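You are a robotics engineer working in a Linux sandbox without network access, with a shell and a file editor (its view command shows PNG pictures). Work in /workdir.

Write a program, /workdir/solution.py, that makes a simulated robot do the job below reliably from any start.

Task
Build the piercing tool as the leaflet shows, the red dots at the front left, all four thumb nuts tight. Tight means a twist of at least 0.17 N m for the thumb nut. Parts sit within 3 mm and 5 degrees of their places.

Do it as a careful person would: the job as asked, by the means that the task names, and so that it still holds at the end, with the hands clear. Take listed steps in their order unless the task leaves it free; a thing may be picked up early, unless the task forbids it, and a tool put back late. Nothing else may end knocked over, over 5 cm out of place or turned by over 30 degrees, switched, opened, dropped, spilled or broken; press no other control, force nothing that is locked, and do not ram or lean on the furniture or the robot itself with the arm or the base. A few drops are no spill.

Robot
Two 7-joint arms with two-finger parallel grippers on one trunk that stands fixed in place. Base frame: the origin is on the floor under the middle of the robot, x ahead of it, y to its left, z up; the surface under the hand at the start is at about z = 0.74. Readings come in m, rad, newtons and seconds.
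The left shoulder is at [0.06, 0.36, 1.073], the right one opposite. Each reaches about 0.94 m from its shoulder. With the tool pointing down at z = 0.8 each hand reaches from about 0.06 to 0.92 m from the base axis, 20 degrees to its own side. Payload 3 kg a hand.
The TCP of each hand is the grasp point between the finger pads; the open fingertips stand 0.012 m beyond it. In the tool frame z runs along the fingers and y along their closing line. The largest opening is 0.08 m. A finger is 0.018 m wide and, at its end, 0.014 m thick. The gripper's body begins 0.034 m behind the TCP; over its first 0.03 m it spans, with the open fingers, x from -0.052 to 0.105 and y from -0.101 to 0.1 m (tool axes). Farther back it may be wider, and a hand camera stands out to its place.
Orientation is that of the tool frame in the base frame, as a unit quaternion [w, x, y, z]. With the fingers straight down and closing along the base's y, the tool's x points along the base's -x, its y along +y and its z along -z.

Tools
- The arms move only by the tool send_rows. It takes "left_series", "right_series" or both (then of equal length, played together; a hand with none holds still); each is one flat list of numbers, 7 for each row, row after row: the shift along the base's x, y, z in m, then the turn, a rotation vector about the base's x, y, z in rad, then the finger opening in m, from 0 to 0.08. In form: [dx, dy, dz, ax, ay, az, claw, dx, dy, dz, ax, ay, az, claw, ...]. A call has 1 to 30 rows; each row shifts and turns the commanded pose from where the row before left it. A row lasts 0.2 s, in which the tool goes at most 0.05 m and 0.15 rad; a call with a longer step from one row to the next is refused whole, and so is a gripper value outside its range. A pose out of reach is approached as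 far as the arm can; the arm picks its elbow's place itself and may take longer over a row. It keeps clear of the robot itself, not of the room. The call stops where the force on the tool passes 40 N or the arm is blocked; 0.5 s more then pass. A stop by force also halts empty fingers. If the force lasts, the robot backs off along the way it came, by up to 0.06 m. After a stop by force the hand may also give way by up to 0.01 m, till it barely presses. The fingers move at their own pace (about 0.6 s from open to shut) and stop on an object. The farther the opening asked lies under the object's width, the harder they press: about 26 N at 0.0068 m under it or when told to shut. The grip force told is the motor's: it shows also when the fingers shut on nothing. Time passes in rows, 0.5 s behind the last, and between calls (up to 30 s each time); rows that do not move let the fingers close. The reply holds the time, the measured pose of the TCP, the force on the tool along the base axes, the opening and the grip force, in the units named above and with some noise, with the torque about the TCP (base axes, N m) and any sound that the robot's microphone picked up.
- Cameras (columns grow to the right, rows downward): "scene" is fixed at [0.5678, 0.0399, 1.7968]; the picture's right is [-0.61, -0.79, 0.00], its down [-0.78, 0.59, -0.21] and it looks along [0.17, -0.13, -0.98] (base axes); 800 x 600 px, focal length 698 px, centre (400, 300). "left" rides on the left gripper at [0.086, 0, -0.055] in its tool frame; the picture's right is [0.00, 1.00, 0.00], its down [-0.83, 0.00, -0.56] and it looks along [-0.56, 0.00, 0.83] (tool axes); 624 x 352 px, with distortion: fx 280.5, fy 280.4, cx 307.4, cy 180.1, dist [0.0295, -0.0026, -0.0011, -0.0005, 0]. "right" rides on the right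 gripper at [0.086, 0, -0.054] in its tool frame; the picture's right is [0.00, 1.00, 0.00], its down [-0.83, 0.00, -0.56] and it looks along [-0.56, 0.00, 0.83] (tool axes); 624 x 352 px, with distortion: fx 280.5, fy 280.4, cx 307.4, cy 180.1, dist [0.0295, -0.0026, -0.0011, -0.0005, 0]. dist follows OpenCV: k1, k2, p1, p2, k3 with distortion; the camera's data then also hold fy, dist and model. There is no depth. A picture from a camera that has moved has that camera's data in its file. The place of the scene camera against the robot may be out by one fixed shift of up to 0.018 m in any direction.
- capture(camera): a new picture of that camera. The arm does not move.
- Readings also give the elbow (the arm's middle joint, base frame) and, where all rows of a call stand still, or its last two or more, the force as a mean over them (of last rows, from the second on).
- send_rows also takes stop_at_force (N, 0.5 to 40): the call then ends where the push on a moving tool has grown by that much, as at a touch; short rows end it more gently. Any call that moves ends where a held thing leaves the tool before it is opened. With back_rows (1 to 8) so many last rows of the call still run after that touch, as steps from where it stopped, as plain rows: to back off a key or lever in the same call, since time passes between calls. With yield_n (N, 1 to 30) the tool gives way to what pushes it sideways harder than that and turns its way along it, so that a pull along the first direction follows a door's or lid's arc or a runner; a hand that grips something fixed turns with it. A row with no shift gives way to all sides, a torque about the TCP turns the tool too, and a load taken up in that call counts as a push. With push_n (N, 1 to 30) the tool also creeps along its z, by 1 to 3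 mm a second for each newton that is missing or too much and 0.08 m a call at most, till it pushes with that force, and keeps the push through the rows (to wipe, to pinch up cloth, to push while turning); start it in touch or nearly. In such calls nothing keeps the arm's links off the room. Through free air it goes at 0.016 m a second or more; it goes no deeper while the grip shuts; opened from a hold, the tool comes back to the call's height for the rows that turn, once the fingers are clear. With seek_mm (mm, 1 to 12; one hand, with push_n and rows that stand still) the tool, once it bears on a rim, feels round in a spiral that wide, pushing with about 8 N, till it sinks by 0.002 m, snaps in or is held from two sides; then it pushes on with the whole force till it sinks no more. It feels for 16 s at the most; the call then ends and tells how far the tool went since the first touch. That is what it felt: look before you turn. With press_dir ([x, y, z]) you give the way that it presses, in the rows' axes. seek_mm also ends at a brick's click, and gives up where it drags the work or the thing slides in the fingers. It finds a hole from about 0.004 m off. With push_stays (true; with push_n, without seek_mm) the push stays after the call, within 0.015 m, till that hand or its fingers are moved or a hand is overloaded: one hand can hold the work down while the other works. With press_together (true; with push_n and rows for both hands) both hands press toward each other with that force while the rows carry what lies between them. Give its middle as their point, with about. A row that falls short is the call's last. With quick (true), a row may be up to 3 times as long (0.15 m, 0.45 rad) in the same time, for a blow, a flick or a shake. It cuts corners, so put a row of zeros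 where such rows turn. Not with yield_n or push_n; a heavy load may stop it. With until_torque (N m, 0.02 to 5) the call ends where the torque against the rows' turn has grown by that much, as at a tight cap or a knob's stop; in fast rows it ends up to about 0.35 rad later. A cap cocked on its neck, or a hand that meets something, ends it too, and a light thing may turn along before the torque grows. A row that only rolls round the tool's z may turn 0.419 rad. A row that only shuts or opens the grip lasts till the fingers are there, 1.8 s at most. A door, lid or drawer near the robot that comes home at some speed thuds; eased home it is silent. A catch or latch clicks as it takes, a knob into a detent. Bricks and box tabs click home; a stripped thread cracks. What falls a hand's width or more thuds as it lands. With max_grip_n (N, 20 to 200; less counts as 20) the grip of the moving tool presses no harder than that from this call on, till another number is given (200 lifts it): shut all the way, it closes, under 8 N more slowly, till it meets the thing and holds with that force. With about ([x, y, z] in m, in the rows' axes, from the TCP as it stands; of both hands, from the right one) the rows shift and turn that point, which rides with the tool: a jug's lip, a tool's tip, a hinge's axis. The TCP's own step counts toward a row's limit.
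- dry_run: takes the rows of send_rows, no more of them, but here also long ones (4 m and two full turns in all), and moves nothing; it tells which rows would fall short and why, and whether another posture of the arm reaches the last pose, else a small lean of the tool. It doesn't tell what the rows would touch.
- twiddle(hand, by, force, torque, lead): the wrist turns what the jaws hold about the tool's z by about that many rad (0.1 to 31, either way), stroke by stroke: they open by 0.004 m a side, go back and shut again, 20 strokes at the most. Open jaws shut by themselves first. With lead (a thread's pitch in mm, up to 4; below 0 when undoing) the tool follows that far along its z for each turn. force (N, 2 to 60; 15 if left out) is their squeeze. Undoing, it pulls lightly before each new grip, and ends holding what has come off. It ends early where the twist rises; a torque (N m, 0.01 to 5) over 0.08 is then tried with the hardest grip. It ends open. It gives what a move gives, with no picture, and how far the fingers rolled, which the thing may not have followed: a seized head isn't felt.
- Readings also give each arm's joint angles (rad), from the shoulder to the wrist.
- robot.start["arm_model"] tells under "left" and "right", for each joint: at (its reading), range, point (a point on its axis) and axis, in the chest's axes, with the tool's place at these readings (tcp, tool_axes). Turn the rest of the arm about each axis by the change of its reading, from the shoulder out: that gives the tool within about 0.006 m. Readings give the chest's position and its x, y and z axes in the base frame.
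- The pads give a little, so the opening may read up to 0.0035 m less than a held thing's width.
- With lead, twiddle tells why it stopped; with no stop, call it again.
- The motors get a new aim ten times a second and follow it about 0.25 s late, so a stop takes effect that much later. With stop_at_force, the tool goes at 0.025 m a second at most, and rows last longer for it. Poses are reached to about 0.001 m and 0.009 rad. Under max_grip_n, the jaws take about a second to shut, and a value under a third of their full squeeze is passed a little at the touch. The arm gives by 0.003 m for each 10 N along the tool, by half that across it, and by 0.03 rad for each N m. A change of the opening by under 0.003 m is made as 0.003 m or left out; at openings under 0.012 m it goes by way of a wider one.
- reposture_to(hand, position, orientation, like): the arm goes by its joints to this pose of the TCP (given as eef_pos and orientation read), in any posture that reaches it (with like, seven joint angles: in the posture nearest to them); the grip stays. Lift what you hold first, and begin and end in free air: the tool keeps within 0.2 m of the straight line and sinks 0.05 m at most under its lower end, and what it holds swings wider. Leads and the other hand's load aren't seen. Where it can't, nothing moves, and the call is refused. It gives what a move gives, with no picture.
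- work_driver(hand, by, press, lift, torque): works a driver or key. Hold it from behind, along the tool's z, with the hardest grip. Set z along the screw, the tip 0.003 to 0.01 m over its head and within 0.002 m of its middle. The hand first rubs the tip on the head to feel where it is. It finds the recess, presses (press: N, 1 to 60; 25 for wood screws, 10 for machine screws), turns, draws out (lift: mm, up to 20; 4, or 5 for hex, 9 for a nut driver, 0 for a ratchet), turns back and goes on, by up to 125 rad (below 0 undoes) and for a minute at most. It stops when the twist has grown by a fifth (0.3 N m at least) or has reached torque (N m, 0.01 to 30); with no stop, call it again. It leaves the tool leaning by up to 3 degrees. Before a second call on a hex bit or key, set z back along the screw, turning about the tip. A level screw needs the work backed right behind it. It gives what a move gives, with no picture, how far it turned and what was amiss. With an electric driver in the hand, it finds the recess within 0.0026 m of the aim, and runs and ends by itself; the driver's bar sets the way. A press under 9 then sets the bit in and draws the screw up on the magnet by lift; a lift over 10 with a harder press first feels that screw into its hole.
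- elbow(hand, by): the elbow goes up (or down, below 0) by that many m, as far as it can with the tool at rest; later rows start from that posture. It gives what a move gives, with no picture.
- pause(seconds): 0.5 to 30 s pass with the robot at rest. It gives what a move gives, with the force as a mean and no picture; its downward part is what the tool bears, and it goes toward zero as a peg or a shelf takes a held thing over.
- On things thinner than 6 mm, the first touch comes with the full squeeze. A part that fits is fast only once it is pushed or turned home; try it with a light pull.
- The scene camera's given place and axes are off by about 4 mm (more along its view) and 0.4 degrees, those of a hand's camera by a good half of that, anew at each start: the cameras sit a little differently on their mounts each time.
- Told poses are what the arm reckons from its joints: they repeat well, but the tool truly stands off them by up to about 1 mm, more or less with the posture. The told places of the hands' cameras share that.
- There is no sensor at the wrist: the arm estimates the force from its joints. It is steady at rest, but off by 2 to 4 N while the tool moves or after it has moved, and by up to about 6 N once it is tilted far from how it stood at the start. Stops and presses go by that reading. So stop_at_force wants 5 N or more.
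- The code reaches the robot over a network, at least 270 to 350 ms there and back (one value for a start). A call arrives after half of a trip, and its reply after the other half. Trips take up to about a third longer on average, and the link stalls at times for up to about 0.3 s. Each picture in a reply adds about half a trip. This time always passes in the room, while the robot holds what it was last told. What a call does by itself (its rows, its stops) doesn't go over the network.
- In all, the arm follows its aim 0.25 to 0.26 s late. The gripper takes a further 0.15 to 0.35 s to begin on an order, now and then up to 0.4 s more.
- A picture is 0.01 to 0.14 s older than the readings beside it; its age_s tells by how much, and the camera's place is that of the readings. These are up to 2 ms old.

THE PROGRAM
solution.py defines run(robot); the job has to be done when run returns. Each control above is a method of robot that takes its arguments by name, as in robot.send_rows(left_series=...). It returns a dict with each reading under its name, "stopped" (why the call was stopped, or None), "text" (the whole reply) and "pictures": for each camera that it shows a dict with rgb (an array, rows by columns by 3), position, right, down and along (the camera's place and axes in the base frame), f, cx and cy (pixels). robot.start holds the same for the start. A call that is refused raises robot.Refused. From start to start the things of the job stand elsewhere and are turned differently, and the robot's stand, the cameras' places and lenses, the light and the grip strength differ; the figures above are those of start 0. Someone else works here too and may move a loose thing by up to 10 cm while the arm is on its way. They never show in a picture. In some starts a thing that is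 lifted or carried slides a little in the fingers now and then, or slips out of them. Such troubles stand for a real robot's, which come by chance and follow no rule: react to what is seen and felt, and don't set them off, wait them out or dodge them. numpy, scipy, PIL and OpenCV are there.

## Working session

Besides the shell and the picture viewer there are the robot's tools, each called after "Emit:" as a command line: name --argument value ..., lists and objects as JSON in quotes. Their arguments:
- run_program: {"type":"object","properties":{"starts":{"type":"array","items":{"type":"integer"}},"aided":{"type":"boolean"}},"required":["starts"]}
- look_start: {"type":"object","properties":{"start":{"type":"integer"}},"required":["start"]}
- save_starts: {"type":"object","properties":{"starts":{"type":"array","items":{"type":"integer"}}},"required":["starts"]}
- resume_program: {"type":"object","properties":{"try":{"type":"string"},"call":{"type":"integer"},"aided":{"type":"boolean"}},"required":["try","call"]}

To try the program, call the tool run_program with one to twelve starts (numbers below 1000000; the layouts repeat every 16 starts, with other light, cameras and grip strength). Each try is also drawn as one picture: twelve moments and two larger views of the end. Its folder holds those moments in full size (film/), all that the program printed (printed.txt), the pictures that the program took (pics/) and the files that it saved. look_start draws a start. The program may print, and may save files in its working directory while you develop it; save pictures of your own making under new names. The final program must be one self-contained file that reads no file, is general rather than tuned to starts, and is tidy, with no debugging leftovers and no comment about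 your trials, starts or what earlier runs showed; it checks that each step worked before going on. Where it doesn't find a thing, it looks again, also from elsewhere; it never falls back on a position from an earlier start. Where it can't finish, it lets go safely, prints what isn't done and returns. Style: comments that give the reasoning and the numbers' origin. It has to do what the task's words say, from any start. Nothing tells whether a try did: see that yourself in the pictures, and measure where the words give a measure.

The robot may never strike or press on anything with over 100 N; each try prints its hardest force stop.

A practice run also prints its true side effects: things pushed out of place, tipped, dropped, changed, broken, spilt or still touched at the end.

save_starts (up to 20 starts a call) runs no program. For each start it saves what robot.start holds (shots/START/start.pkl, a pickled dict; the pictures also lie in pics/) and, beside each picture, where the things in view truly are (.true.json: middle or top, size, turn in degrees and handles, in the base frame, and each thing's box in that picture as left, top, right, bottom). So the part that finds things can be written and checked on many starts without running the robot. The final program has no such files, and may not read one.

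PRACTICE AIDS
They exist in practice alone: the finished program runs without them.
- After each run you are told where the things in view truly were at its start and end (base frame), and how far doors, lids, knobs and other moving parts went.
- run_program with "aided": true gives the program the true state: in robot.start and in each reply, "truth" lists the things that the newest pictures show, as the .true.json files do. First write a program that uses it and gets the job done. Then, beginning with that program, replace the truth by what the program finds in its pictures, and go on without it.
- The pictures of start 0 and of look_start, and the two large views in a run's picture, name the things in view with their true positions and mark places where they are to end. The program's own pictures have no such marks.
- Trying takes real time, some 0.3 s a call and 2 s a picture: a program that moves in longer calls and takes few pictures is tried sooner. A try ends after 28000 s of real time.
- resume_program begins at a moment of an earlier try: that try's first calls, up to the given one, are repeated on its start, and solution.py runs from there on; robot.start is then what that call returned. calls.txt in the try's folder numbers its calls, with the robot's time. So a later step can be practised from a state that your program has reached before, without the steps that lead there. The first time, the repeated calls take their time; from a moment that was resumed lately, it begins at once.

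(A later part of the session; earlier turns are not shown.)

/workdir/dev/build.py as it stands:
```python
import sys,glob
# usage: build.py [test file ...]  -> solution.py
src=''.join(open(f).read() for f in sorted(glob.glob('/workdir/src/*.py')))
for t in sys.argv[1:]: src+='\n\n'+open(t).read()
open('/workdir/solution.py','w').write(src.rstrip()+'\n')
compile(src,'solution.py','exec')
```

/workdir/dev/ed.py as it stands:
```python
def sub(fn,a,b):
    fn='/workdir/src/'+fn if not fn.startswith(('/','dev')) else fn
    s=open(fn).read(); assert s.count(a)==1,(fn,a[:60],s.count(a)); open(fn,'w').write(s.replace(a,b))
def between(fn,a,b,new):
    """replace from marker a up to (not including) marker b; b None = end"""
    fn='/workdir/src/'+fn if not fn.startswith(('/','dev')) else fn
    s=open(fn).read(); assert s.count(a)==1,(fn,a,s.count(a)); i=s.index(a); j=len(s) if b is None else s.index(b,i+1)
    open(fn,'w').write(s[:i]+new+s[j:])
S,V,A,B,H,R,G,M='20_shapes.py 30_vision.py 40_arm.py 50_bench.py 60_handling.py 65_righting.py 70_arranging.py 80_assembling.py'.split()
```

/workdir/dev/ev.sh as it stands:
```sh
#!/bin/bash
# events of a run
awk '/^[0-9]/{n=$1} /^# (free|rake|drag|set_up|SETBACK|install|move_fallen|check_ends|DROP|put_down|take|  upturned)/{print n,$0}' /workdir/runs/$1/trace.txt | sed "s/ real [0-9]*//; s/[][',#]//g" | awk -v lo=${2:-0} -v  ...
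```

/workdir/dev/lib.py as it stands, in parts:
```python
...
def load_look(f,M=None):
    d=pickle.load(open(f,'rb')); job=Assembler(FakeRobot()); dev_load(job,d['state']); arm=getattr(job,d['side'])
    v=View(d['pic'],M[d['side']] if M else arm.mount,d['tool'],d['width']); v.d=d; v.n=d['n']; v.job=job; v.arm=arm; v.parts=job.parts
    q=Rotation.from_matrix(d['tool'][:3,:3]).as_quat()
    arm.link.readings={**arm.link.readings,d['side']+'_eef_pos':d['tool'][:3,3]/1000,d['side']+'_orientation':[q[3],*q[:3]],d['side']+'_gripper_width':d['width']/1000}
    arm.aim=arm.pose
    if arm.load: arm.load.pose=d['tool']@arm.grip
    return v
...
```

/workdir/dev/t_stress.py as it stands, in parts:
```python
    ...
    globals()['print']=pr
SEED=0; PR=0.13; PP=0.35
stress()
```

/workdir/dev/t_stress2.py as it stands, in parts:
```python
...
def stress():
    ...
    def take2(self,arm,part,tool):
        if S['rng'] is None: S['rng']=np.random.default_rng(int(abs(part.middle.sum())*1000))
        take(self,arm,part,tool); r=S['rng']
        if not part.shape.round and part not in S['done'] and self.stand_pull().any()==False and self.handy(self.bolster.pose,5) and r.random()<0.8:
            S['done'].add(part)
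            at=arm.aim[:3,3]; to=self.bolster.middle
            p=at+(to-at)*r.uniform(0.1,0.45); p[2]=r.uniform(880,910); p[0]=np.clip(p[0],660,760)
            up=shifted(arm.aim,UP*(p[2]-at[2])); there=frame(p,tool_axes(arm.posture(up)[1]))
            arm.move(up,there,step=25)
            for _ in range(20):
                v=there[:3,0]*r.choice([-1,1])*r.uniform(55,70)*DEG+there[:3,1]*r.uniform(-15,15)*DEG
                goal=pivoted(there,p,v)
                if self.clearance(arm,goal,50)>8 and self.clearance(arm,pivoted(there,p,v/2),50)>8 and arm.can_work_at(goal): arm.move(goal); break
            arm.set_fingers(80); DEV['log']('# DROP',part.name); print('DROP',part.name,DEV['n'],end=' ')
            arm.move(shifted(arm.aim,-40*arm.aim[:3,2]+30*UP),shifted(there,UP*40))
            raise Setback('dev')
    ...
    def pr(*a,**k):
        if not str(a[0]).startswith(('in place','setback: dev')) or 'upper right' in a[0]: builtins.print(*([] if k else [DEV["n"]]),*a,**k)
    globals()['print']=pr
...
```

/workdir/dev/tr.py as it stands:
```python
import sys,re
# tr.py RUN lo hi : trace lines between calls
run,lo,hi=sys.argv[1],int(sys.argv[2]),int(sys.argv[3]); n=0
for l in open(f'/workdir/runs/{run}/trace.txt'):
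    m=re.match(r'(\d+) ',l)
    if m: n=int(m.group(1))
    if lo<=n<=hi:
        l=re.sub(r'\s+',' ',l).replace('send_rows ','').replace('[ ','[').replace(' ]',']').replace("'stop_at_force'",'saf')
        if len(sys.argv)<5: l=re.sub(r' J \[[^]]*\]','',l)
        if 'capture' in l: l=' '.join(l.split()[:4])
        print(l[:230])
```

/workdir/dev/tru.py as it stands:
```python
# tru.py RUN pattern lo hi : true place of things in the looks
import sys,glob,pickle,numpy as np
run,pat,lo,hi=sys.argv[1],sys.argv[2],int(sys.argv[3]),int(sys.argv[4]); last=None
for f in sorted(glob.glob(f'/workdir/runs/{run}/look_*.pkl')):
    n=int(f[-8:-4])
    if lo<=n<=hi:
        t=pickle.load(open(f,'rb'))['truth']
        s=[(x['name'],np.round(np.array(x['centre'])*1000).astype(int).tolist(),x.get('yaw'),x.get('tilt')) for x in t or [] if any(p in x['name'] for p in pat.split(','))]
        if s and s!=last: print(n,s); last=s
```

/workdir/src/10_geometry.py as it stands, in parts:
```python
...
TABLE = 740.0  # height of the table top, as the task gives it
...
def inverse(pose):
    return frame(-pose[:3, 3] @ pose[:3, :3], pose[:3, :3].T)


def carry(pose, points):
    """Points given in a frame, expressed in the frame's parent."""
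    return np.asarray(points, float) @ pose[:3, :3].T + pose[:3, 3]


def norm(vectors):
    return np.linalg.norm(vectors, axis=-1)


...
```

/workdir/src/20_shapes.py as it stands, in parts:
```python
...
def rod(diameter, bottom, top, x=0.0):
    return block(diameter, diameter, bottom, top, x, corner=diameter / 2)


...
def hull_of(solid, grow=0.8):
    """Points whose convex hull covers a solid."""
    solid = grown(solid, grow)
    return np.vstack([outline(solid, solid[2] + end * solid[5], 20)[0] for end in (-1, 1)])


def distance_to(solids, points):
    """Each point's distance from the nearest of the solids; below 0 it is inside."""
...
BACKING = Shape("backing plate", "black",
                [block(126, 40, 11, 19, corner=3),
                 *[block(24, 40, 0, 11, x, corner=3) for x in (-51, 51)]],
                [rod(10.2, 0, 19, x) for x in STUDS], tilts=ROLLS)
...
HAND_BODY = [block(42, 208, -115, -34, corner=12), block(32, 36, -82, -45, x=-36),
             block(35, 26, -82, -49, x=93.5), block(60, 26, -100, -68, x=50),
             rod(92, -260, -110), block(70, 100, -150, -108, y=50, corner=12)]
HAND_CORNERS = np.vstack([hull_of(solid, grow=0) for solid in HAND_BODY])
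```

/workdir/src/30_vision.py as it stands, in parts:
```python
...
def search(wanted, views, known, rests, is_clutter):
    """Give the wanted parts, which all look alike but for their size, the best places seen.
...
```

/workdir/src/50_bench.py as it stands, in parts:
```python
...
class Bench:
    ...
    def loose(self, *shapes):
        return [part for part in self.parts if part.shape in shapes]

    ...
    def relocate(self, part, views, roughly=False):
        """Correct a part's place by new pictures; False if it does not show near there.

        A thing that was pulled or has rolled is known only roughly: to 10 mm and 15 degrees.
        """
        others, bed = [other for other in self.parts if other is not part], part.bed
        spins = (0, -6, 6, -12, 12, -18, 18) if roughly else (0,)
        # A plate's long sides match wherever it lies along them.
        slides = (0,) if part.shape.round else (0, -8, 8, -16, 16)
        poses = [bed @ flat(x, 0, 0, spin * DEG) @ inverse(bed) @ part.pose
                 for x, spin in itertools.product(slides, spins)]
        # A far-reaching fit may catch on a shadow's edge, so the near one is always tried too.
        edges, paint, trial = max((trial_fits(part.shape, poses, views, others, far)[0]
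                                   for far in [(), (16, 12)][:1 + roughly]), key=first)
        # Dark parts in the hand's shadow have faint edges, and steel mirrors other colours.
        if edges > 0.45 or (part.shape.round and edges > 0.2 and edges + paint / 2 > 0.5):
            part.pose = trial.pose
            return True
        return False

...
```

```bash
cd /workdir; bash dev/ev.sh 067_start137; python3 dev/tr.py 067_start137 62 64 | grep -v support| cut -c1-200;  python3 dev/tr.py 067_start137 128 130 | grep -v support| cut -c1-200; cat > dev/cl4.py <<'E'
exec(open('/workdir/dev/lib.py').read())
import re
run=sys.argv[1]
for n in map(int,sys.argv[2:]):
    v=load_look(f'/workdir/runs/{run}/look_%04d.pkl'%(n-2)); job=v.job
    l=[l for l in open(f'/workdir/runs/{run}/trace.txt') if l.startswith('%d '%n)][0]
    T=v.tool.copy(); T[:3,3]=[float(x) for x in re.search(r'-> \[([^]]*)\]',l).group(1).split()]; print(T[:3])
    for p in job.parts:
        loc=carry(inverse(T),p.skin)
        for i in range(6):
            d=distance_to([HAND_BODY[i]],loc)
            if d.min()<30: print(p.name,i,d.min().round(1),loc[d.argmin()].round(),carry(T,loc[d.argmin()]))
    print('table',[(carry(T,hull_of(s,0))[:,2].min()-TABLE).round() for s in HAND_BODY])
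E
python3 dev/cl4.py 067_start137 64 130
```

```text
55  install backing plate
55  free backing plate
55  set_up backing plate 
58  take right backing plate 
64  SETBACK the fingers met something on the way to the backing plate
121  install backing plate
121  free backing plate
121  set_up backing plate 
124  take right backing plate 
130  SETBACK the fingers met something on the way to the backing plate
188  install backing plate
188  free backing plate
188  set_up backing plate 
191  take right backing plate 
199  put_down right  
212  free backing plate
212  set_up backing plate 
215  take right backing plate 
225  put_down right  
238  free backing plate
238  set_up backing plate 
240  take right backing plate 
247  put_down right  
309  take right backing plate 
62 2117.1 capture r
63 2120.0 r 1 [0. 0. 0.] 50.0 -> [607. -241.5 806.9] F [1.4, 0.5, -0.7] w 49.9 0.1 
64 2123.5 r 19 [5.26 23.48 -50.] 50.0 {saf: 10} -> [613.8 -217.5 787.1] F [0.9, -0.5, -1.2] w 49.9 0.2 stopped in row 13 (right hand): the force on the tool changed by as much as was asked; the comman
# SETBACK the fingers met something on the way to the backing plate 
# let_go ['left'] real 1359 
128 2253.5 capture r
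129 2256.5 r 1 [0. 0. 0.] 50.0 -> [606.8 -242. 807.] F [-2.0, 1.7, -0.9] w 49.9 0.0 
130 2260.2 r 14 [0.19 0.32 -50.] 50.0 {saf: 10} -> [607.5 -240.8 766.3] F [-1.0, -4.3, -1.8] w 49.9 0.1 stopped in row 14 (right hand): the force on the tool changed by as much as was asked; the comma
# SETBACK the fingers met something on the way to the backing plate 
# let_go ['left'] real 1484 
[[  -0.19   -0.97   -0.14  613.8 ]
 [  -0.79    0.23   -0.56 -217.5 ]
 [   0.58    0.     -0.82  787.1 ]]
bolster 0 1.8 [-23. -52. -81.] [ 679.87 -165.9   840.  ]
bolster 1 23.7 [-55. -41. -87.] [ 675.89 -134.49  826.  ]
bolster 4 20.1 [-47. -41. -98.] [ 675.89 -134.49  840.  ]
table [np.float64(63.0), np.float64(54.0), np.float64(131.0), np.float64(114.0), np.float64(111.0), np.float64(115.0)]
[[  -0.19   -0.97   -0.14  607.5 ]
 [  -0.8     0.23   -0.56 -240.8 ]
 [   0.57    0.     -0.82  766.3 ]]
bolster 0 10.0 [ -31.  -52. -112.] [ 679.51 -165.91  840.  ]
bolster 1 23.0 [-70. -32. -48.] [ 658.39 -165.46  765.  ]
bolster 4 13.1 [ -32.  -49. -113.] [ 677.04 -163.67  840.  ]
backing plate 0 23.0 [-34. -20. -15.] [ 635.31 -210.09  759.  ]
backing plate 1 18.8 [-50.  16. -26.] [ 605.48 -182.75  759.  ]
table [np.float64(42.0), np.float64(33.0), np.float64(110.0), np.float64(93.0), np.float64(90.0), np.float64(95.0)]
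```

```bash
cd /workdir && cat > /tmp/e.py <<'E'
exec(open('/workdir/dev/ed.py').read())
sub(S,'rod(92, -260, -110)','rod(120, -260, -108)')
sub(B,'''        # A far-reaching fit may catch on a shadow's edge, so the near one is always tried too.
        edges, paint, trial = max((trial_fits(part.shape, poses, views, others, far)[0]
                                   for far in [(), (16, 12)][:1 + roughly]), key=first)
''','''        # A far-reaching fit may catch on a shadow's edge, so the near one is always tried too.
        fits = [one for far in [(), (16, 12)][:1 + roughly]
                for one in trial_fits(part.shape, poses, views, others, far)]
        # Of fits that are about as good, the one that moves it least is right.
        edges, paint, trial = max(
            fits, key=lambda one: one[0] - norm(one[2].middle - part.middle) / 300)
''')
E
python3 /tmp/e.py; cat > /tmp/t.py <<'E'
exec(open('/workdir/dev/lib.py').read())
v=load_look('/workdir/runs/067_start137/look_0062.pkl'); job=v.job; p=job.loose(BACKING)[0]; m=p.middle
tf=trial_fits
def trial_fits(*a,**k):
    r=tf(*a,**k); print([(round(e,2),round(c,2),round(norm(t.middle-m))) for e,c,t in r[:12]]); return r
print(job.relocate(p,[v],True),p.middle-m)
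E
python3 /tmp/t.py | sed 's/np.float64//g'
```

```text
[((0.56), (0.68), 0), ((0.52), (0.68), 0), ((0.51), (0.67), 0), ((0.42), (0.61), 16), ((0.41), (0.64), 15), ((0.4), (0.65), 15), ((0.36), (0.65), 9), ((0.36), (0.67), 8), ((0.35), (0.67), 8), ((0.31), (0.61), 9), ((0.31), (0.62), 15), ((0.29), (0.7), 0)]
[((0.56), (0.59), 24), ((0.56), (0.7), 0), ((0.55), (0.57), 24), ((0.55), (0.57), 24), ((0.55), (0.57), 24), ((0.54), (0.57), 24), ((0.53), (0.59), 24), ((0.53), (0.74), 0), ((0.52), (0.7), 0), ((0.52), (0.7), 0), ((0.52), (0.7), 0), ((0.52), (0.68), 0)]
True [ 0.26  0.02 -0.  ]
```

```bash
cd /workdir && sed -i 's/^SEED=0; PR=0.13; PP=0.35/SEED=1; PR=0.12; PP=0.0/' dev/t_stress.py && sed -i 's/^ATTEMPTS=6; DEV\[.max.\]=2200/ATTEMPTS=9; DEV["max"]=2600/; s/r.random()<0.8/r.random()<0.6/' dev/t_stress2.py && sed -i 's/builtins.print(\*(\[\] if k else \[DEV\["n"\]\]),\*a,\*\*k)/builtins.print(*([DEV["n"]] if str(a[0]).startswith("setback") else []),*a,**k)/' dev/t_stress2.py && tail -5 dev/t_stress2.py && python3 dev/build.py dev/t_common.py dev/t_stress.py dev/t_stress2.py && df -h /workdir | tail -1 && du -sh runs
```

```text
    import builtins
    def pr(*a,**k):
        if not str(a[0]).startswith(('in place','setback: dev')) or 'upper right' in a[0]: builtins.print(*([DEV["n"]] if str(a[0]).startswith("setback") else []),*a,**k)
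    globals()['print']=pr
stress()
/dev/vda        252G   16G   67G  19% /
14G	runs
```

Emit:
run_program --starts '[138,139,140,141,142,143,144,145,146,147]' --aided true

```text
start 138: the program ran to its end; ended at 2148 s after 1113 calls; force stops 0; side effects: none; picture: runs/068_start138/film.png
truly, at the start (base frame, m): bolster middle [0.77, -0.12, 0.796], turned -105.0 degrees; die plate middle [0.923, -0.285, 0.747], turned -101.0 degrees; small die button middle [0.673, 0.108, 0.751], turned -85.0 degrees; small punch middle [0.885, 0.132, 0.773], turned -57.0 degrees; medium die button middle [0.784, 0.11, 0.751], turned -120.0 degrees; medium punch middle [0.912, 0.09, 0.773], turned -57.0 degrees; large die button middle [0.718, 0.164, 0.751], turned -85.0 degrees; large punch middle [0.858, 0.174, 0.773], turned -57.0 degrees; spacer middle [0.717, 0.072, 0.746], turned -83.0 degrees; spacer middle [0.667, 0.01, 0.746], turned -77.0 degrees; stripper plate middle [0.786, -0.384, 0.745], turned -84.0 degrees; die spring middle [0.589, 0.144, 0.77], turned -123.0 degrees; die spring middle [0.662, 0.176, 0.77], turned -89.0 degrees; punch holder middle [0.702, -0.51, 0.761], turned 3.0 degrees; backing plate middle [0.634, -0.342, 0.75], turned -89.0 degrees; thumb nut middle [0.628, -0.032, 0.747], turned -89.0 degrees
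truly, at the end (base frame, m): bolster middle [0.696, -0.049, 0.796], turned -89.0 degrees; die plate middle [0.696, -0.049, 0.772], turned -89.0 degrees; small punch middle [0.696, -0.023, 0.823], turned 54.0 degrees; medium punch middle [0.696, -0.047, 0.823], turned 21.0 degrees; large punch middle [0.696, -0.074, 0.823], turned -78.0 degrees; spacer middle [0.697, -0.101, 0.785], turned -147.0 degrees; stripper plate middle [0.696, -0.048, 0.796], turned -89.0 degrees; die spring middle [0.697, -0.147, 0.795], turned 86.0 degrees; die spring middle [0.694, 0.051, 0.795], turned -99.0 degrees; punch holder middle [0.696, -0.049, 0.847], turned -89.0 degrees; backing plate middle [0.696, -0.049, 0.85], turned -89.0 degrees; thumb nut middle [0.695, 0.003, 0.873], turned 164.0 degrees; thumb nut middle [0.696, 0.003, 0.815], turned 169.0 degrees; thumb nut middle [0.697, -0.101, 0.815], turned 117.0 degrees; thumb nut middle [0.697, -0.101, 0.873], turned -161.0 degrees
DROP die plate 237 DROP large die button 420 DROP stripper plate 603 DROP backing plate 900 in place: upper right thumb nut
all is built

start 139: the program ran to its end; ended at 3132 s after 1600 calls; force stops 0; side effects: none; picture: runs/068_start139/film.png
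truly, at the start (base frame, m): bolster middle [0.814, -0.12, 0.796], turned -68.0 degrees; die plate middle [0.903, -0.364, 0.747], turned -97.0 degrees; small die button middle [0.804, 0.129, 0.751], turned -85.0 degrees; small punch middle [0.907, 0.131, 0.773], turned -85.0 degrees; medium die button middle [0.685, 0.008, 0.751], turned -66.0 degrees; medium punch middle [0.911, 0.081, 0.773], turned -85.0 degrees; large die button middle [0.83, 0.076, 0.751], turned -99.0 degrees; large punch middle [0.902, 0.181, 0.773], turned -85.0 degrees; spacer middle [0.625, 0.023, 0.746], turned -124.0 degrees; spacer middle [0.802, 0.172, 0.746], turned -75.0 degrees; stripper plate middle [0.774, -0.353, 0.745], turned -121.0 degrees; die spring middle [0.603, 0.117, 0.77], turned -106.0 degrees; die spring middle [0.711, 0.205, 0.77], turned -65.0 degrees; punch holder middle [0.821, -0.503, 0.761], turned -4.0 degrees; backing plate middle [0.657, -0.345, 0.75], turned -106.0 degrees; thumb nut middle [0.62, -0.031, 0.747], turned -85.0 degrees
truly, at the end (base frame, m): bolster middle [0.695, -0.049, 0.796], turned -88.0 degrees; die plate middle [0.695, -0.049, 0.772], turned -88.0 degrees; small punch middle [0.695, -0.024, 0.823], turned 5.0 degrees; medium punch middle [0.696, -0.048, 0.823], turned -13.0 degrees; large punch middle [0.697, -0.075, 0.823], turned -35.0 degrees; spacer middle [0.697, -0.101, 0.785], turned -127.0 degrees; stripper plate middle [0.695, -0.05, 0.796], turned -88.0 degrees; die spring middle [0.692, 0.05, 0.795], turned -107.0 degrees; die spring middle [0.699, -0.148, 0.795], turned 134.0 degrees; punch holder middle [0.696, -0.05, 0.847], turned -88.0 degrees; backing plate middle [0.696, -0.05, 0.85], turned -88.0 degrees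; thumb nut middle [0.697, -0.101, 0.815], turned 44.0 degrees; thumb nut middle [0.697, -0.102, 0.873], turned 123.0 degrees; thumb nut middle [0.694, 0.002, 0.873], turned -159.0 degrees; thumb nut middle [0.694, 0.003, 0.815], turned 71.0 degrees
DROP large die button 157 DROP stripper plate 234 DROP die plate 320 DROP spacer 735 815 setback: the fingers met something on the way to the spacer
DROP backing plate 1197 1293 setback: what was held has slipped out
DROP thumb nut 1494 in place: upper right thumb nut
all is built

start 140: the program ran to its end; ended at 1347 s after 685 calls; force stops 0; side effects: none; picture: runs/068_start140/film.png
truly, at the start (base frame, m): bolster middle [0.822, -0.121, 0.796], turned -95.0 degrees; die plate middle [0.891, -0.337, 0.747], turned -60.0 degrees; small die button middle [0.745, 0.057, 0.751], turned -80.0 degrees; small punch middle [0.927, 0.138, 0.773], turned -100.0 degrees; medium die button middle [0.651, 0.07, 0.751], turned -79.0 degrees; medium punch middle [0.918, 0.088, 0.773], turned -100.0 degrees; large die button middle [0.767, 0.125, 0.751], turned -56.0 degrees; large punch middle [0.936, 0.187, 0.773], turned -100.0 degrees; spacer middle [0.798, 0.072, 0.746], turned -92.0 degrees; spacer middle [0.618, 0.033, 0.746], turned -109.0 degrees; stripper plate middle [0.775, -0.334, 0.745], turned -92.0 degrees; die spring middle [0.631, 0.225, 0.77], turned -71.0 degrees; die spring middle [0.71, 0.188, 0.77], turned -94.0 degrees; punch holder middle [0.798, -0.466, 0.761], turned -10.0 degrees; backing plate middle [0.692, -0.308, 0.75], turned -110.0 degrees; thumb nut middle [0.614, -0.166, 0.747], turned -71.0 degrees
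truly, at the end (base frame, m): bolster middle [0.695, -0.049, 0.796], turned -89.0 degrees; die plate middle [0.891, -0.337, 0.747], turned -60.0 degrees; small die button middle [0.68, 0.13, 0.751], turned -81.0 degrees; small punch middle [0.927, 0.138, 0.773], turned -100.0 degrees; medium die button middle [0.609, 0.09, 0.751], turned -79.0 degrees; medium punch middle [0.918, 0.088, 0.773], turned -100.0 degrees; large die button middle [0.767, 0.125, 0.751], turned -56.0 degrees; large punch middle [0.936, 0.187, 0.773], turned -100.0 degrees; spacer middle [0.8, 0.171, 0.746], turned -52.0 degrees; spacer middle [0.618, 0.033, 0.746], turned -109.0 degrees; stripper plate middle [0.775, -0.334, 0.745], turned -92.0 degrees; die spring middle [0.631, 0.225, 0.77], turned -71.0 degrees; die spring middle [0.71, 0.188, 0.77], turned -94.0 degrees; punch holder middle [0.798, -0.466, 0.761], turned -10.0 degrees; backing plate middle [0.61, -0.32, 0.75], turned -115.0 degrees; thumb nut middle [0.614, -0.166, 0.747], turned -71.0 degrees
239 setback: the punch stand is out of reach
292 setback: the punch stand is out of reach
346 setback: the punch stand is out of reach
398 setback: the punch stand is out of reach
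454 setback: the punch stand is out of reach
512 setback: the punch stand is out of reach
566 setback: the punch stand is out of reach
623 setback: the punch stand is out of reach
678 setback: the punch stand is out of reach
giving up: 9 attempts have failed
not done: die plate, small die button, medium die button, large die button, left spacer, right spacer, stripper plate, lower left thumb nut, lower right thumb nut, left die spring, right die spring, punch holder, small punch, medium punch, large punch, backing plate, upper left thumb nut, upper right thumb nut

start 141: the program crashed; ended at 5470 s after 2601 calls; force stops 0; side effects: press nut on the floor; picture: runs/068_start141/film.png
truly, at the start (base frame, m): bolster middle [0.819, -0.12, 0.796], turned -98.0 degrees; die plate middle [0.904, -0.352, 0.747], turned -60.0 degrees; small die button middle [0.668, 0.15, 0.751], turned -86.0 degrees; small punch middle [0.876, 0.114, 0.773], turned -107.0 degrees; medium die button middle [0.653, 0.038, 0.751], turned -123.0 degrees; medium punch middle [0.861, 0.067, 0.773], turned -107.0 degrees; large die button middle [0.719, 0.003, 0.751], turned -101.0 degrees; large punch middle [0.891, 0.162, 0.773], turned -107.0 degrees; spacer middle [0.769, 0.059, 0.746], turned -68.0 degrees; spacer middle [0.755, 0.109, 0.746], turned -81.0 degrees; stripper plate middle [0.764, -0.365, 0.745], turned -57.0 degrees; die spring middle [0.68, 0.214, 0.77], turned -66.0 degrees; die spring middle [0.761, 0.23, 0.77], turned -99.0 degrees; punch holder middle [0.676, -0.474, 0.761], turned 2.0 degrees; backing plate middle [0.615, -0.343, 0.75], turned -91.0 degrees; thumb nut middle [0.694, -0.038, 0.747], turned -81.0 degrees
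truly, at the end (base frame, m): bolster middle [0.708, -0.028, 0.796], turned -89.0 degrees; die plate middle [0.708, -0.028, 0.772], turned -89.0 degrees; small punch middle [0.876, 0.114, 0.773], turned -107.0 degrees; medium punch middle [0.861, 0.067, 0.773], turned -107.0 degrees; large punch middle [0.891, 0.162, 0.773], turned -107.0 degrees; spacer middle [0.708, -0.08, 0.785], turned 41.0 degrees; stripper plate middle [0.707, -0.029, 0.796], turned -89.0 degrees; die spring middle [0.706, 0.071, 0.795], turned -80.0 degrees; die spring middle [0.71, -0.127, 0.795], turned 104.0 degrees; punch holder middle [0.676, -0.474, 0.761], turned 2.0 degrees; backing plate middle [0.615, -0.343, 0.75], turned -91.0 degrees; thumb nut middle [0.708, -0.08, 0.815], turned 138.0 degrees; thumb nut middle [0.707, 0.024, 0.815], turned -6.0 degrees; thumb nut middle [0.49, -0.114, 0.007], turned -160.0 degrees; thumb nut middle [0.612, -0.191, 0.747], turned -105.0 degrees; leaflet middle [1.098, -0.144, 0.873], turned -96.0 degrees
120 setback: the thumb nut does not show where it should be
DROP die plate 338 667 setback: no hand can bring the die plate to its seat
870 setback: the fingers met something on the way to the die plate
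DROP stripper plate 1189 not to be seen: thumb nut
1453 setback: the right arm did not get to its goal (right hand out of reach, approached as far as the arm can)
not to be seen: thumb nut, small punch
1613 setback: the right arm did not get to its goal (right hand out of reach, approached as far as the arm can)
not to be seen: thumb nut
1769 setback: the right arm did not get to its goal (right hand out of reach, approached as far as the arm can)
not to be seen: thumb nut
1929 setback: the right arm did not get to its goal (right hand out of reach, approached as far as the arm can)
not to be seen: thumb nut
2089 setback: the right arm did not get to its goal (right hand out of reach, approached as far as the arm can)
not to be seen: thumb nut
2249 setback: the right arm did not get to its goal (right hand out of reach, approached as far as the arm can)
not to be seen: thumb nut
2412 setback: the right arm did not get to its goal (right hand out of reach, approached as far as the arm can)
not to be seen: thumb nut
2571 setback: the right arm did not get to its goal (right hand out of reach, approached as far as the arm can)
not done: punch holder, small punch, medium punch, large punch, backing plate, upper left thumb nut, upper right thumb nut
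call limit

start 142: the program ran to its end; ended at 1546 s after 751 calls; force stops 0; side effects: none; picture: runs/068_start142/film.png
truly, at the start (base frame, m): bolster middle [0.754, -0.14, 0.796], turned -89.0 degrees; die plate middle [0.884, -0.254, 0.747], turned -86.0 degrees; small die button middle [0.729, 0.209, 0.751], turned -82.0 degrees; small punch middle [0.862, 0.035, 0.773], turned -99.0 degrees; medium die button middle [0.785, 0.033, 0.751], turned -123.0 degrees; medium punch middle [0.854, -0.014, 0.773], turned -99.0 degrees; large die button middle [0.661, 0.03, 0.751], turned -66.0 degrees; large punch middle [0.869, 0.084, 0.773], turned -99.0 degrees; spacer middle [0.615, 0.014, 0.746], turned -94.0 degrees; spacer middle [0.603, 0.103, 0.746], turned -69.0 degrees; stripper plate middle [0.802, -0.344, 0.745], turned -77.0 degrees; die spring middle [0.603, 0.148, 0.77], turned -99.0 degrees; die spring middle [0.693, 0.169, 0.77], turned -97.0 degrees; punch holder middle [0.759, -0.494, 0.761], turned 17.0 degrees; backing plate middle [0.594, -0.335, 0.75], turned -89.0 degrees; thumb nut middle [0.615, -0.069, 0.747], turned -115.0 degrees
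truly, at the end (base frame, m): bolster middle [0.705, -0.025, 0.796], turned -88.0 degrees; die plate middle [0.774, -0.207, 0.754], turned -80.0 degrees; small die button middle [0.729, 0.209, 0.751], turned -82.0 degrees; small punch middle [0.835, 0.045, 0.774], turned -99.0 degrees; medium die button middle [0.771, 0.149, 0.751], turned -33.0 degrees; medium punch middle [0.822, -0.004, 0.773], turned -107.0 degrees; large die button middle [0.621, 0.06, 0.751], turned -66.0 degrees; large punch middle [0.851, 0.092, 0.773], turned -108.0 degrees; spacer middle [0.615, 0.014, 0.746], turned -94.0 degrees; spacer middle [0.603, 0.103, 0.746], turned -69.0 degrees; stripper plate middle [0.74, -0.249, 0.745], turned -91.0 degrees; die spring middle [0.603, 0.148, 0.77], turned -99.0 degrees; die spring middle [0.693, 0.169, 0.77], turned -97.0 degrees; punch holder middle [0.759, -0.494, 0.761], turned 17.0 degrees; backing plate middle [0.594, -0.335, 0.75], turned -89.0 degrees; thumb nut middle [0.615, -0.069, 0.747], turned -115.0 degrees
DROP stripper plate 172 DROP die plate 273 338 setback: the fingers shut to 46 mm on the die plate
403 setback: the fingers shut to 46 mm on the die plate
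468 setback: the fingers shut to 46 mm on the die plate
530 setback: the fingers shut to 46 mm on the die plate
592 setback: the fingers shut to 46 mm on the die plate
657 setback: the fingers shut to 46 mm on the die plate
744 setback: the die plate does not show where it should be
giving up: 9 attempts have failed
not done: die plate, small die button, medium die button, large die button, left spacer, right spacer, stripper plate, lower left thumb nut, lower right thumb nut, left die spring, right die spring, punch holder, small punch, medium punch, large punch, backing plate, upper left thumb nut, upper right thumb nut

start 143: the program ran to its end; ended at 3170 s after 1628 calls; force stops 0; side effects: none; picture: runs/068_start143/film.png
truly, at the start (base frame, m): bolster middle [0.806, -0.112, 0.796], turned -115.0 degrees; die plate middle [0.891, -0.319, 0.747], turned -121.0 degrees; small die button middle [0.768, 0.17, 0.751], turned -76.0 degrees; small punch middle [0.865, 0.146, 0.773], turned -116.0 degrees; medium die button middle [0.759, 0.055, 0.751], turned -88.0 degrees; medium punch middle [0.843, 0.101, 0.773], turned -116.0 degrees; large die button middle [0.767, 0.105, 0.751], turned -99.0 degrees; large punch middle [0.887, 0.191, 0.773], turned -116.0 degrees; spacer middle [0.681, 0.054, 0.746], turned -81.0 degrees; spacer middle [0.684, 0.143, 0.746], turned -107.0 degrees; stripper plate middle [0.742, -0.355, 0.745], turned -91.0 degrees; die spring middle [0.601, 0.141, 0.77], turned -108.0 degrees; die spring middle [0.674, 0.205, 0.77], turned -101.0 degrees; punch holder middle [0.871, -0.491, 0.761], turned 12.0 degrees; backing plate middle [0.617, -0.34, 0.75], turned -91.0 degrees; thumb nut middle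 [0.596, -0.07, 0.747], turned -84.0 degrees
truly, at the end (base frame, m): bolster middle [0.681, -0.05, 0.796], turned -86.0 degrees; die plate middle [0.681, -0.05, 0.772], turned -86.0 degrees; small punch middle [0.679, -0.025, 0.823], turned -34.0 degrees; medium punch middle [0.681, -0.048, 0.823], turned -6.0 degrees; large punch middle [0.682, -0.076, 0.823], turned -46.0 degrees; spacer middle [0.677, 0.002, 0.785], turned 171.0 degrees; spacer middle [0.684, -0.102, 0.785], turned 3.0 degrees; stripper plate middle [0.681, -0.05, 0.796], turned -86.0 degrees; die spring middle [0.676, 0.047, 0.795], turned -109.0 degrees; die spring middle [0.687, -0.148, 0.795], turned -142.0 degrees; punch holder middle [0.681, -0.05, 0.847], turned -86.0 degrees; backing plate middle [0.681, -0.05, 0.85], turned -86.0 degrees; thumb nut middle [0.678, 0.002, 0.873], turned -176.0 degrees; thumb nut middle [0.684, -0.102, 0.815], turned -175.0 degrees; thumb nut middle [0.678, 0.002, 0.815], turned 73.0 degrees; thumb nut middle [0.684, -0.102, 0.873], turned 140.0 degrees
DROP medium die button 62 150 setback: the thumb nut does not show where it should be
DROP spacer 233 DROP die plate 391 DROP stripper plate 740 824 setback: what was held has slipped out
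1065 setback: what was held has slipped out
DROP punch holder 1214 1295 setback: what was held has slipped out
DROP backing plate 1420 1510 setback: what was held has slipped out
in place: upper right thumb nut
all is built

start 144: the program ran to its end; ended at 3888 s after 1983 calls; force stops 0; side effects: press spring on the floor; picture: runs/068_start144/film.png
truly, at the start (base frame, m): bolster middle [0.793, -0.109, 0.796], turned -82.0 degrees; die plate middle [0.901, -0.269, 0.747], turned -92.0 degrees; small die button middle [0.678, 0.186, 0.751], turned -86.0 degrees; small punch middle [0.88, 0.172, 0.773], turned -118.0 degrees; medium die button middle [0.754, 0.068, 0.751], turned -124.0 degrees; medium punch middle [0.857, 0.128, 0.773], turned -118.0 degrees; large die button middle [0.782, 0.108, 0.751], turned -69.0 degrees; large punch middle [0.904, 0.216, 0.773], turned -118.0 degrees; spacer middle [0.608, -0.054, 0.746], turned -90.0 degrees; spacer middle [0.679, 0.128, 0.746], turned -55.0 degrees; stripper plate middle [0.751, -0.371, 0.745], turned -88.0 degrees; die spring middle [0.624, 0.12, 0.77], turned -118.0 degrees; die spring middle [0.719, 0.175, 0.77], turned -81.0 degrees; punch holder middle [0.767, -0.508, 0.761], turned -16.0 degrees; backing plate middle [0.654, -0.356, 0.75], turned -126.0 degrees; thumb nut middle [0.703, -0.031, 0.747], turned -60.0 degrees
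truly, at the end (base frame, m): bolster middle [0.696, -0.046, 0.796], turned -90.0 degrees; die plate middle [0.696, -0.046, 0.772], turned -90.0 degrees; small punch middle [0.88, 0.172, 0.773], turned -118.0 degrees; medium punch middle [0.857, 0.128, 0.773], turned -118.0 degrees; large die button middle [0.696, -0.071, 0.776], turned -119.0 degrees; large punch middle [0.904, 0.216, 0.773], turned -118.0 degrees; spacer middle [0.696, -0.098, 0.785], turned -55.0 degrees; stripper plate middle [0.696, -0.046, 0.796], turned -90.0 degrees; die spring middle [0.697, 0.051, 0.795], turned -104.0 degrees; die spring middle [0.332, 0.227, 0.015], turned -173.0 degrees; punch holder middle [0.767, -0.508, 0.761], turned -16.0 degrees; backing plate middle [0.609, -0.379, 0.75], turned -96.0 degrees; thumb nut middle [0.599, 0.01, 0.747], turned -10.0 degrees; thumb nut middle [0.589, -0.1, 0.747], turned -94.0 degrees; thumb nut middle [0.696, -0.098, 0.815], turned 130.0 degrees; thumb nut middle [0.695, 0.006, 0.815], turned 116.0 degrees
DROP die plate 217 DROP stripper plate 484 DROP die spring 747 not to be seen: die spring
897 setback: the die spring has not been found
not to be seen: die spring
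1051 setback: the die spring has not been found
not to be seen: die spring
1206 setback: the die spring has not been found
not to be seen: die spring
1361 setback: the die spring has not been found
not to be seen: die spring
1519 setback: the die spring has not been found
not to be seen: die spring
1669 setback: the die spring has not been found
not to be seen: die spring
1821 setback: the die spring has not been found
not to be seen: die spring
1976 setback: the die spring has not been found
giving up: 9 attempts have failed
not done: right die spring, punch holder, small punch, medium punch, large punch, backing plate, upper left thumb nut, upper right thumb nut

start 145: the program ran to its end; ended at 988 s after 495 calls; force stops 0; side effects: none; picture: runs/068_start145/film.png
truly, at the start (base frame, m): bolster middle [0.769, -0.139, 0.796], turned -98.0 degrees; die plate middle [0.914, -0.234, 0.747], turned -79.0 degrees; small die button middle [0.799, 0.204, 0.751], turned -110.0 degrees; small punch middle [0.897, 0.12, 0.773], turned -71.0 degrees; medium die button middle [0.779, 0.028, 0.751], turned -67.0 degrees; medium punch middle [0.913, 0.073, 0.773], turned -71.0 degrees; large die button middle [0.795, 0.143, 0.751], turned -108.0 degrees; large punch middle [0.88, 0.167, 0.773], turned -71.0 degrees; spacer middle [0.636, 0.066, 0.746], turned -78.0 degrees; spacer middle [0.695, 0.069, 0.746], turned -72.0 degrees; stripper plate middle [0.788, -0.355, 0.745], turned -76.0 degrees; die spring middle [0.656, 0.237, 0.77], turned -64.0 degrees; die spring middle [0.73, 0.219, 0.77], turned -105.0 degrees; punch holder middle [0.719, -0.5, 0.761], turned -17.0 degrees; backing plate middle [0.641, -0.363, 0.75], turned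 -75.0 degrees; thumb nut middle [0.594, -0.089, 0.747], turned -96.0 degrees
truly, at the end (base frame, m): bolster middle [0.769, -0.139, 0.796], turned -98.0 degrees; die plate middle [0.914, -0.234, 0.747], turned -79.0 degrees; small die button middle [0.799, 0.204, 0.751], turned -110.0 degrees; small punch middle [0.897, 0.12, 0.773], turned -71.0 degrees; medium die button middle [0.847, -0.022, 0.751], turned -69.0 degrees; medium punch middle [0.913, 0.073, 0.773], turned -71.0 degrees; large die button middle [0.795, 0.143, 0.751], turned -108.0 degrees; large punch middle [0.88, 0.167, 0.773], turned -71.0 degrees; spacer middle [0.636, 0.066, 0.746], turned -78.0 degrees; spacer middle [0.695, 0.069, 0.746], turned -72.0 degrees; stripper plate middle [0.788, -0.355, 0.745], turned -76.0 degrees; die spring middle [0.656, 0.237, 0.77], turned -64.0 degrees; die spring middle [0.73, 0.219, 0.77], turned -105.0 degrees; punch holder middle [0.719, -0.5, 0.761], turned -17.0 degrees; backing plate middle [0.641, -0.363, 0.75], turned -75.0 degrees; thumb nut middle [0.594, -0.089, 0.747], turned -96.0 degrees
59 setback: the medium die button does not show where it should be
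114 setback: no hand can get at the medium die button
168 setback: no hand can get at the medium die button
221 setback: no hand can get at the medium die button
272 setback: no hand can get at the medium die button
326 setback: no hand can get at the medium die button
382 setback: no hand can get at the medium die button
435 setback: no hand can get at the medium die button
488 setback: no hand can get at the medium die button
giving up: 9 attempts have failed
not done: die plate, small die button, medium die button, large die button, left spacer, right spacer, stripper plate, lower left thumb nut, lower right thumb nut, left die spring, right die spring, punch holder, small punch, medium punch, large punch, backing plate, upper left thumb nut, upper right thumb nut

start 146: the program ran to its end; ended at 2819 s after 1435 calls; force stops 0; side effects: none; picture: runs/068_start146/film.png
truly, at the start (base frame, m): bolster middle [0.817, -0.107, 0.796], turned -118.0 degrees; die plate middle [0.928, -0.324, 0.747], turned -108.0 degrees; small die button middle [0.761, 0.148, 0.751], turned -97.0 degrees; small punch middle [0.841, 0.181, 0.773], turned -97.0 degrees; medium die button middle [0.76, 0.069, 0.751], turned -56.0 degrees; medium punch middle [0.835, 0.131, 0.773], turned -97.0 degrees; large die button middle [0.821, 0.045, 0.751], turned -79.0 degrees; large punch middle [0.848, 0.23, 0.773], turned -97.0 degrees; spacer middle [0.687, 0.047, 0.746], turned -63.0 degrees; spacer middle [0.664, 0.111, 0.746], turned -79.0 degrees; stripper plate middle [0.824, -0.321, 0.745], turned -111.0 degrees; die spring middle [0.674, 0.185, 0.77], turned -75.0 degrees; die spring middle [0.771, 0.243, 0.77], turned -88.0 degrees; punch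 holder middle [0.766, -0.497, 0.761], turned 12.0 degrees; backing plate middle [0.693, -0.357, 0.75], turned -81.0 degrees; thumb nut middle [0.637, -0.012, 0.747], turned -121.0 degrees
truly, at the end (base frame, m): bolster middle [0.71, -0.019, 0.796], turned -85.0 degrees; die plate middle [0.71, -0.019, 0.772], turned -85.0 degrees; small punch middle [0.709, 0.008, 0.823], turned -18.0 degrees; medium punch middle [0.711, -0.016, 0.823], turned -27.0 degrees; large die button middle [0.712, -0.044, 0.776], turned -109.0 degrees; large punch middle [0.713, -0.044, 0.823], turned -77.0 degrees; spacer middle [0.715, -0.071, 0.785], turned -22.0 degrees; spacer middle [0.706, 0.033, 0.785], turned -64.0 degrees; stripper plate middle [0.711, -0.019, 0.796], turned -85.0 degrees; die spring middle [0.701, 0.081, 0.795], turned -84.0 degrees; die spring middle [0.719, -0.116, 0.795], turned 113.0 degrees; punch holder middle [0.711, -0.019, 0.847], turned -85.0 degrees; backing plate middle [0.711, -0.019, 0.85], turned -85.0 degrees; thumb nut middle [0.715, -0.07, 0.815], turned 8.0 degrees; thumb nut middle [0.706, 0.033, 0.873], turned 147.0 degrees; thumb nut middle [0.706, 0.033, 0.815], turned 145.0 degrees
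DROP stripper plate 212 DROP die plate 305 DROP spacer 583 663 setback: the spacer does not show where it should be
DROP punch holder 993 DROP backing plate 1211 in place: upper right thumb nut
all is built

start 147: the program ran to its end; ended at 3911 s after 2322 calls; force stops 0; side effects: none; picture: runs/068_start147/film.png
truly, at the start (base frame, m): bolster middle [0.786, -0.113, 0.796], turned -78.0 degrees; die plate middle [0.868, -0.35, 0.747], turned -73.0 degrees; small die button middle [0.803, 0.177, 0.751], turned -92.0 degrees; small punch middle [0.854, 0.165, 0.773], turned -87.0 degrees; medium die button middle [0.67, 0.033, 0.751], turned -70.0 degrees; medium punch middle [0.857, 0.115, 0.773], turned -87.0 degrees; large die button middle [0.764, 0.133, 0.751], turned -64.0 degrees; large punch middle [0.852, 0.215, 0.773], turned -87.0 degrees; spacer middle [0.698, 0.083, 0.746], turned -119.0 degrees; spacer middle [0.635, 0.098, 0.746], turned -98.0 degrees; stripper plate middle [0.715, -0.337, 0.745], turned -99.0 degrees; die spring middle [0.717, 0.246, 0.77], turned -94.0 degrees; die spring middle [0.782, 0.257, 0.77], turned -78.0 degrees; punch holder middle [0.695, -0.458, 0.761], turned 4.0 degrees; backing plate middle [0.603, -0.332, 0.75], turned -94.0 degrees; thumb nut middle [0.647, -0.021, 0.747], turned -64.0 degrees
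truly, at the end (base frame, m): bolster middle [0.69, -0.052, 0.796], turned -87.0 degrees; die plate middle [0.811, -0.268, 0.747], turned -92.0 degrees; small die button middle [0.803, 0.177, 0.751], turned -92.0 degrees; small punch middle [0.854, 0.165, 0.773], turned -87.0 degrees; medium die button middle [0.61, 0.031, 0.751], turned -80.0 degrees; medium punch middle [0.857, 0.115, 0.773], turned -87.0 degrees; large die button middle [0.764, 0.133, 0.751], turned -64.0 degrees; large punch middle [0.852, 0.215, 0.773], turned -87.0 degrees; spacer middle [0.7, 0.14, 0.746], turned -109.0 degrees; spacer middle [0.635, 0.098, 0.746], turned -98.0 degrees; stripper plate middle [0.715, -0.337, 0.745], turned -99.0 degrees; die spring middle [0.717, 0.246, 0.77], turned -94.0 degrees; die spring middle [0.782, 0.257, 0.77], turned -78.0 degrees; punch holder middle [0.695, -0.458, 0.761], turned 4.0 degrees; backing plate middle [0.603, -0.332, 0.75], turned -94.0 degrees; thumb nut middle [0.6, -0.17, 0.747], turned -85.0 degrees
DROP die plate 204 305 setback: what was held has slipped out
611 setback: no hand can bring the die plate to its seat
810 setback: what was held has slipped out
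1126 setback: no hand can bring the die plate to its seat
1372 setback: what was held has slipped out
1685 setback: no hand can bring the die plate to its seat
2001 setback: no hand can bring the die plate to its seat
2316 setback: no hand can bring the die plate to its seat
giving up: 9 attempts have failed
not done: die plate, small die button, medium die button, large die button, left spacer, right spacer, stripper plate, lower left thumb nut, lower right thumb nut, left die spring, right die spring, punch holder, small punch, medium punch, large punch, backing plate, upper left thumb nut, upper right thumb nut
```

```bash
cd /workdir; echo == 147; bash dev/ev.sh 068_start147 200 480; python3 dev/tru.py 068_start147 "die plate" 200 620; echo == 141;  python3 dev/tru.py 068_start141 "die plate" 330 1000 | awk 'NR%2==1'; python3 dev/tr.py 068_start141 1448 1453 j | grep -v support | cut -c1-250; echo == 142;  python3 dev/tru.py 068_start142 "die plate" 270 750
```

```text
== 147
204  DROP die plate
205  SETBACK dev
260  install die plate
260  free die plate
260  set_up die plate 
267  take right die plate 
275  put_down right  
288  free die plate
288  set_up die plate 
295  take right die plate 
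303  put_down right  
305  SETBACK what was held has slipped out
357  install die plate
357  free die plate
357  set_up die plate 
360  take right die plate 
369  put_down right  
382  free die plate
382  set_up die plate 
387  take right die plate 
395  put_down right  
408  free die plate
408  set_up die plate 
413  take right die plate 
420  put_down right  
433  free die plate
433  set_up die plate 
438  take right die plate 
446  put_down right  
459  free die plate
459  set_up die plate 
464  take right die plate 
471  put_down right  
279 [('die plate', [810, -210, 759], -91.0, 180)]
286 [('die plate', [810, -210, 747], -91.0, 180)]
314 [('die plate', [799, -211, 747], -98.0, 180)]
373 [('die plate', [810, -270, 759], -98.0, 180)]
399 [('die plate', [809, -270, 759], -98.0, 180)]
406 [('die plate', [810, -270, 747], -98.0, 180)]
424 [('die plate', [809, -269, 758], -98.0, 180)]
431 [('die plate', [810, -269, 747], -98.0, 180)]
450 [('die plate', [809, -270, 759], -98.0, 180)]
457 [('die plate', [810, -269, 747], -98.0, 180)]
475 [('die plate', [809, -270, 759], -98.0, 180)]
482 [('die plate', [810, -270, 747], -98.0, 180)]
500 [('die plate', [810, -269, 759], -98.0, 180)]
507 [('die plate', [810, -269, 747], -98.0, 180)]
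525 [('die plate', [809, -270, 759], -98.0, 180)]
551 [('die plate', [810, -270, 759], -98.0, 180)]
558 [('die plate', [810, -270, 747], -98.0, 180)]
576 [('die plate', [810, -270, 758], -98.0, 180)]
583 [('die plate', [811, -269, 747], -98.0, 180)]
602 [('die plate', [810, -270, 759], -98.0, 180)]
609 [('die plate', [810, -269, 747], -98.0, 180)]
== 141
348 [('die plate', [759, -221, 747], -78.0, 180)]
419 [('die plate', [811, -230, 747], -78.0, 180)]
443 [('die plate', [809, -230, 803], -78.0, 90)]
472 [('die plate', [810, -231, 803], 102.0, 90)]
499 [('die plate', [810, -230, 803], -78.0, 90)]
526 [('die plate', [810, -231, 803], 102.0, 90)]
554 [('die plate', [810, -230, 803], -78.0, 90)]
582 [('die plate', [810, -231, 803], 102.0, 90)]
610 [('die plate', [810, -230, 803], 102.0, 90)]
638 [('die plate', [810, -231, 803], -79.0, 90)]
665 [('die plate', [810, -230, 803], -80.0, 90)]
748 [('die plate', [811, -231, 803], -80.0, 90)]
778 [('die plate', [810, -231, 803], -80.0, 90)]
806 [('die plate', [810, -230, 803], 100.0, 90)]
834 [('die plate', [809, -228, 803], 93.0, 90)]
861 [('die plate', [810, -261, 803], -86.0, 90)]
944 [('die plate', [810, -230, 747], -86.0, 0)]
1448 2781.4 l 4 [0. 0. 25.] 39.1 -> [710.6 -127.4 848.8] F [-0.9, -1.1, -1.4] w 39.3 0.1 J [0.1 1.3 1. 1. -1.1 1.1 -2.8] 
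1449 2781.4 capture l
# shows_on ['right die spring', '', ''] real 2625 
# seen True 
# install ['punch holder'] real 2625 
# shows_on ['punch holder', '', ''] real 2625 
# seen False 
# choose ['punch holder'] real 2626 
# chose right [675.89 -473.97 747.] tilt 0 
# take ['right', 'punch holder', ''] real 2626 
1450 2789.2 l 30 [-279.45 519.12 190.1] 39.1 -> [429.9 392. 1038.6] F [-1.3, -1.5, -0.4] w 39.3 0.0 J [-2.3 0.8 2.3 2.6 -0.6 1.1 0.] 
1451 2790.7 l 3 [-31.05 57.68 10.] 39.1 -> [398.9 449. 1048.2] F [-0.8, -1.7, 0.0] w 39.3 0.0 J [-2.5 0.9 2.3 2.7 -0.6 1.2 0.3] 
1452 2796.8 r 25 [275.89 -23.97 -227.] 80.0 -> [675.3 -473.3 822.7] F [-0.1, 1.4, -0.9] w 80.1 0.1 J [-2.9 -0.7 2.7 1.9 0.5 0.7 -3.6] 
1453 2798.2 r 4 [0. 0. -38.5] 80.0 {saf: 15} -> [675.7 -471.9 813.3] F [0.1, 1.2, -0.7] w 80.1 0.0 J [-2.9 -0.7 2.7 1.9 0.5 0.7 -3.6] {'right hand out of reach, approached as far as the arm can': 'row 2 (row 2: joint 1, 7 at its e
# SETBACK the right arm did not get to its goal (right hand out of reach, approached as far as the arm can) 
# let_go ['left'] real 2632 
== 142
284 [('die plate', [774, -207, 754], -80.0, 20)]
667 [('die plate', [773, -207, 754], -80.0, 20)]
731 [('die plate', [774, -207, 754], -80.0, 20)]
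```

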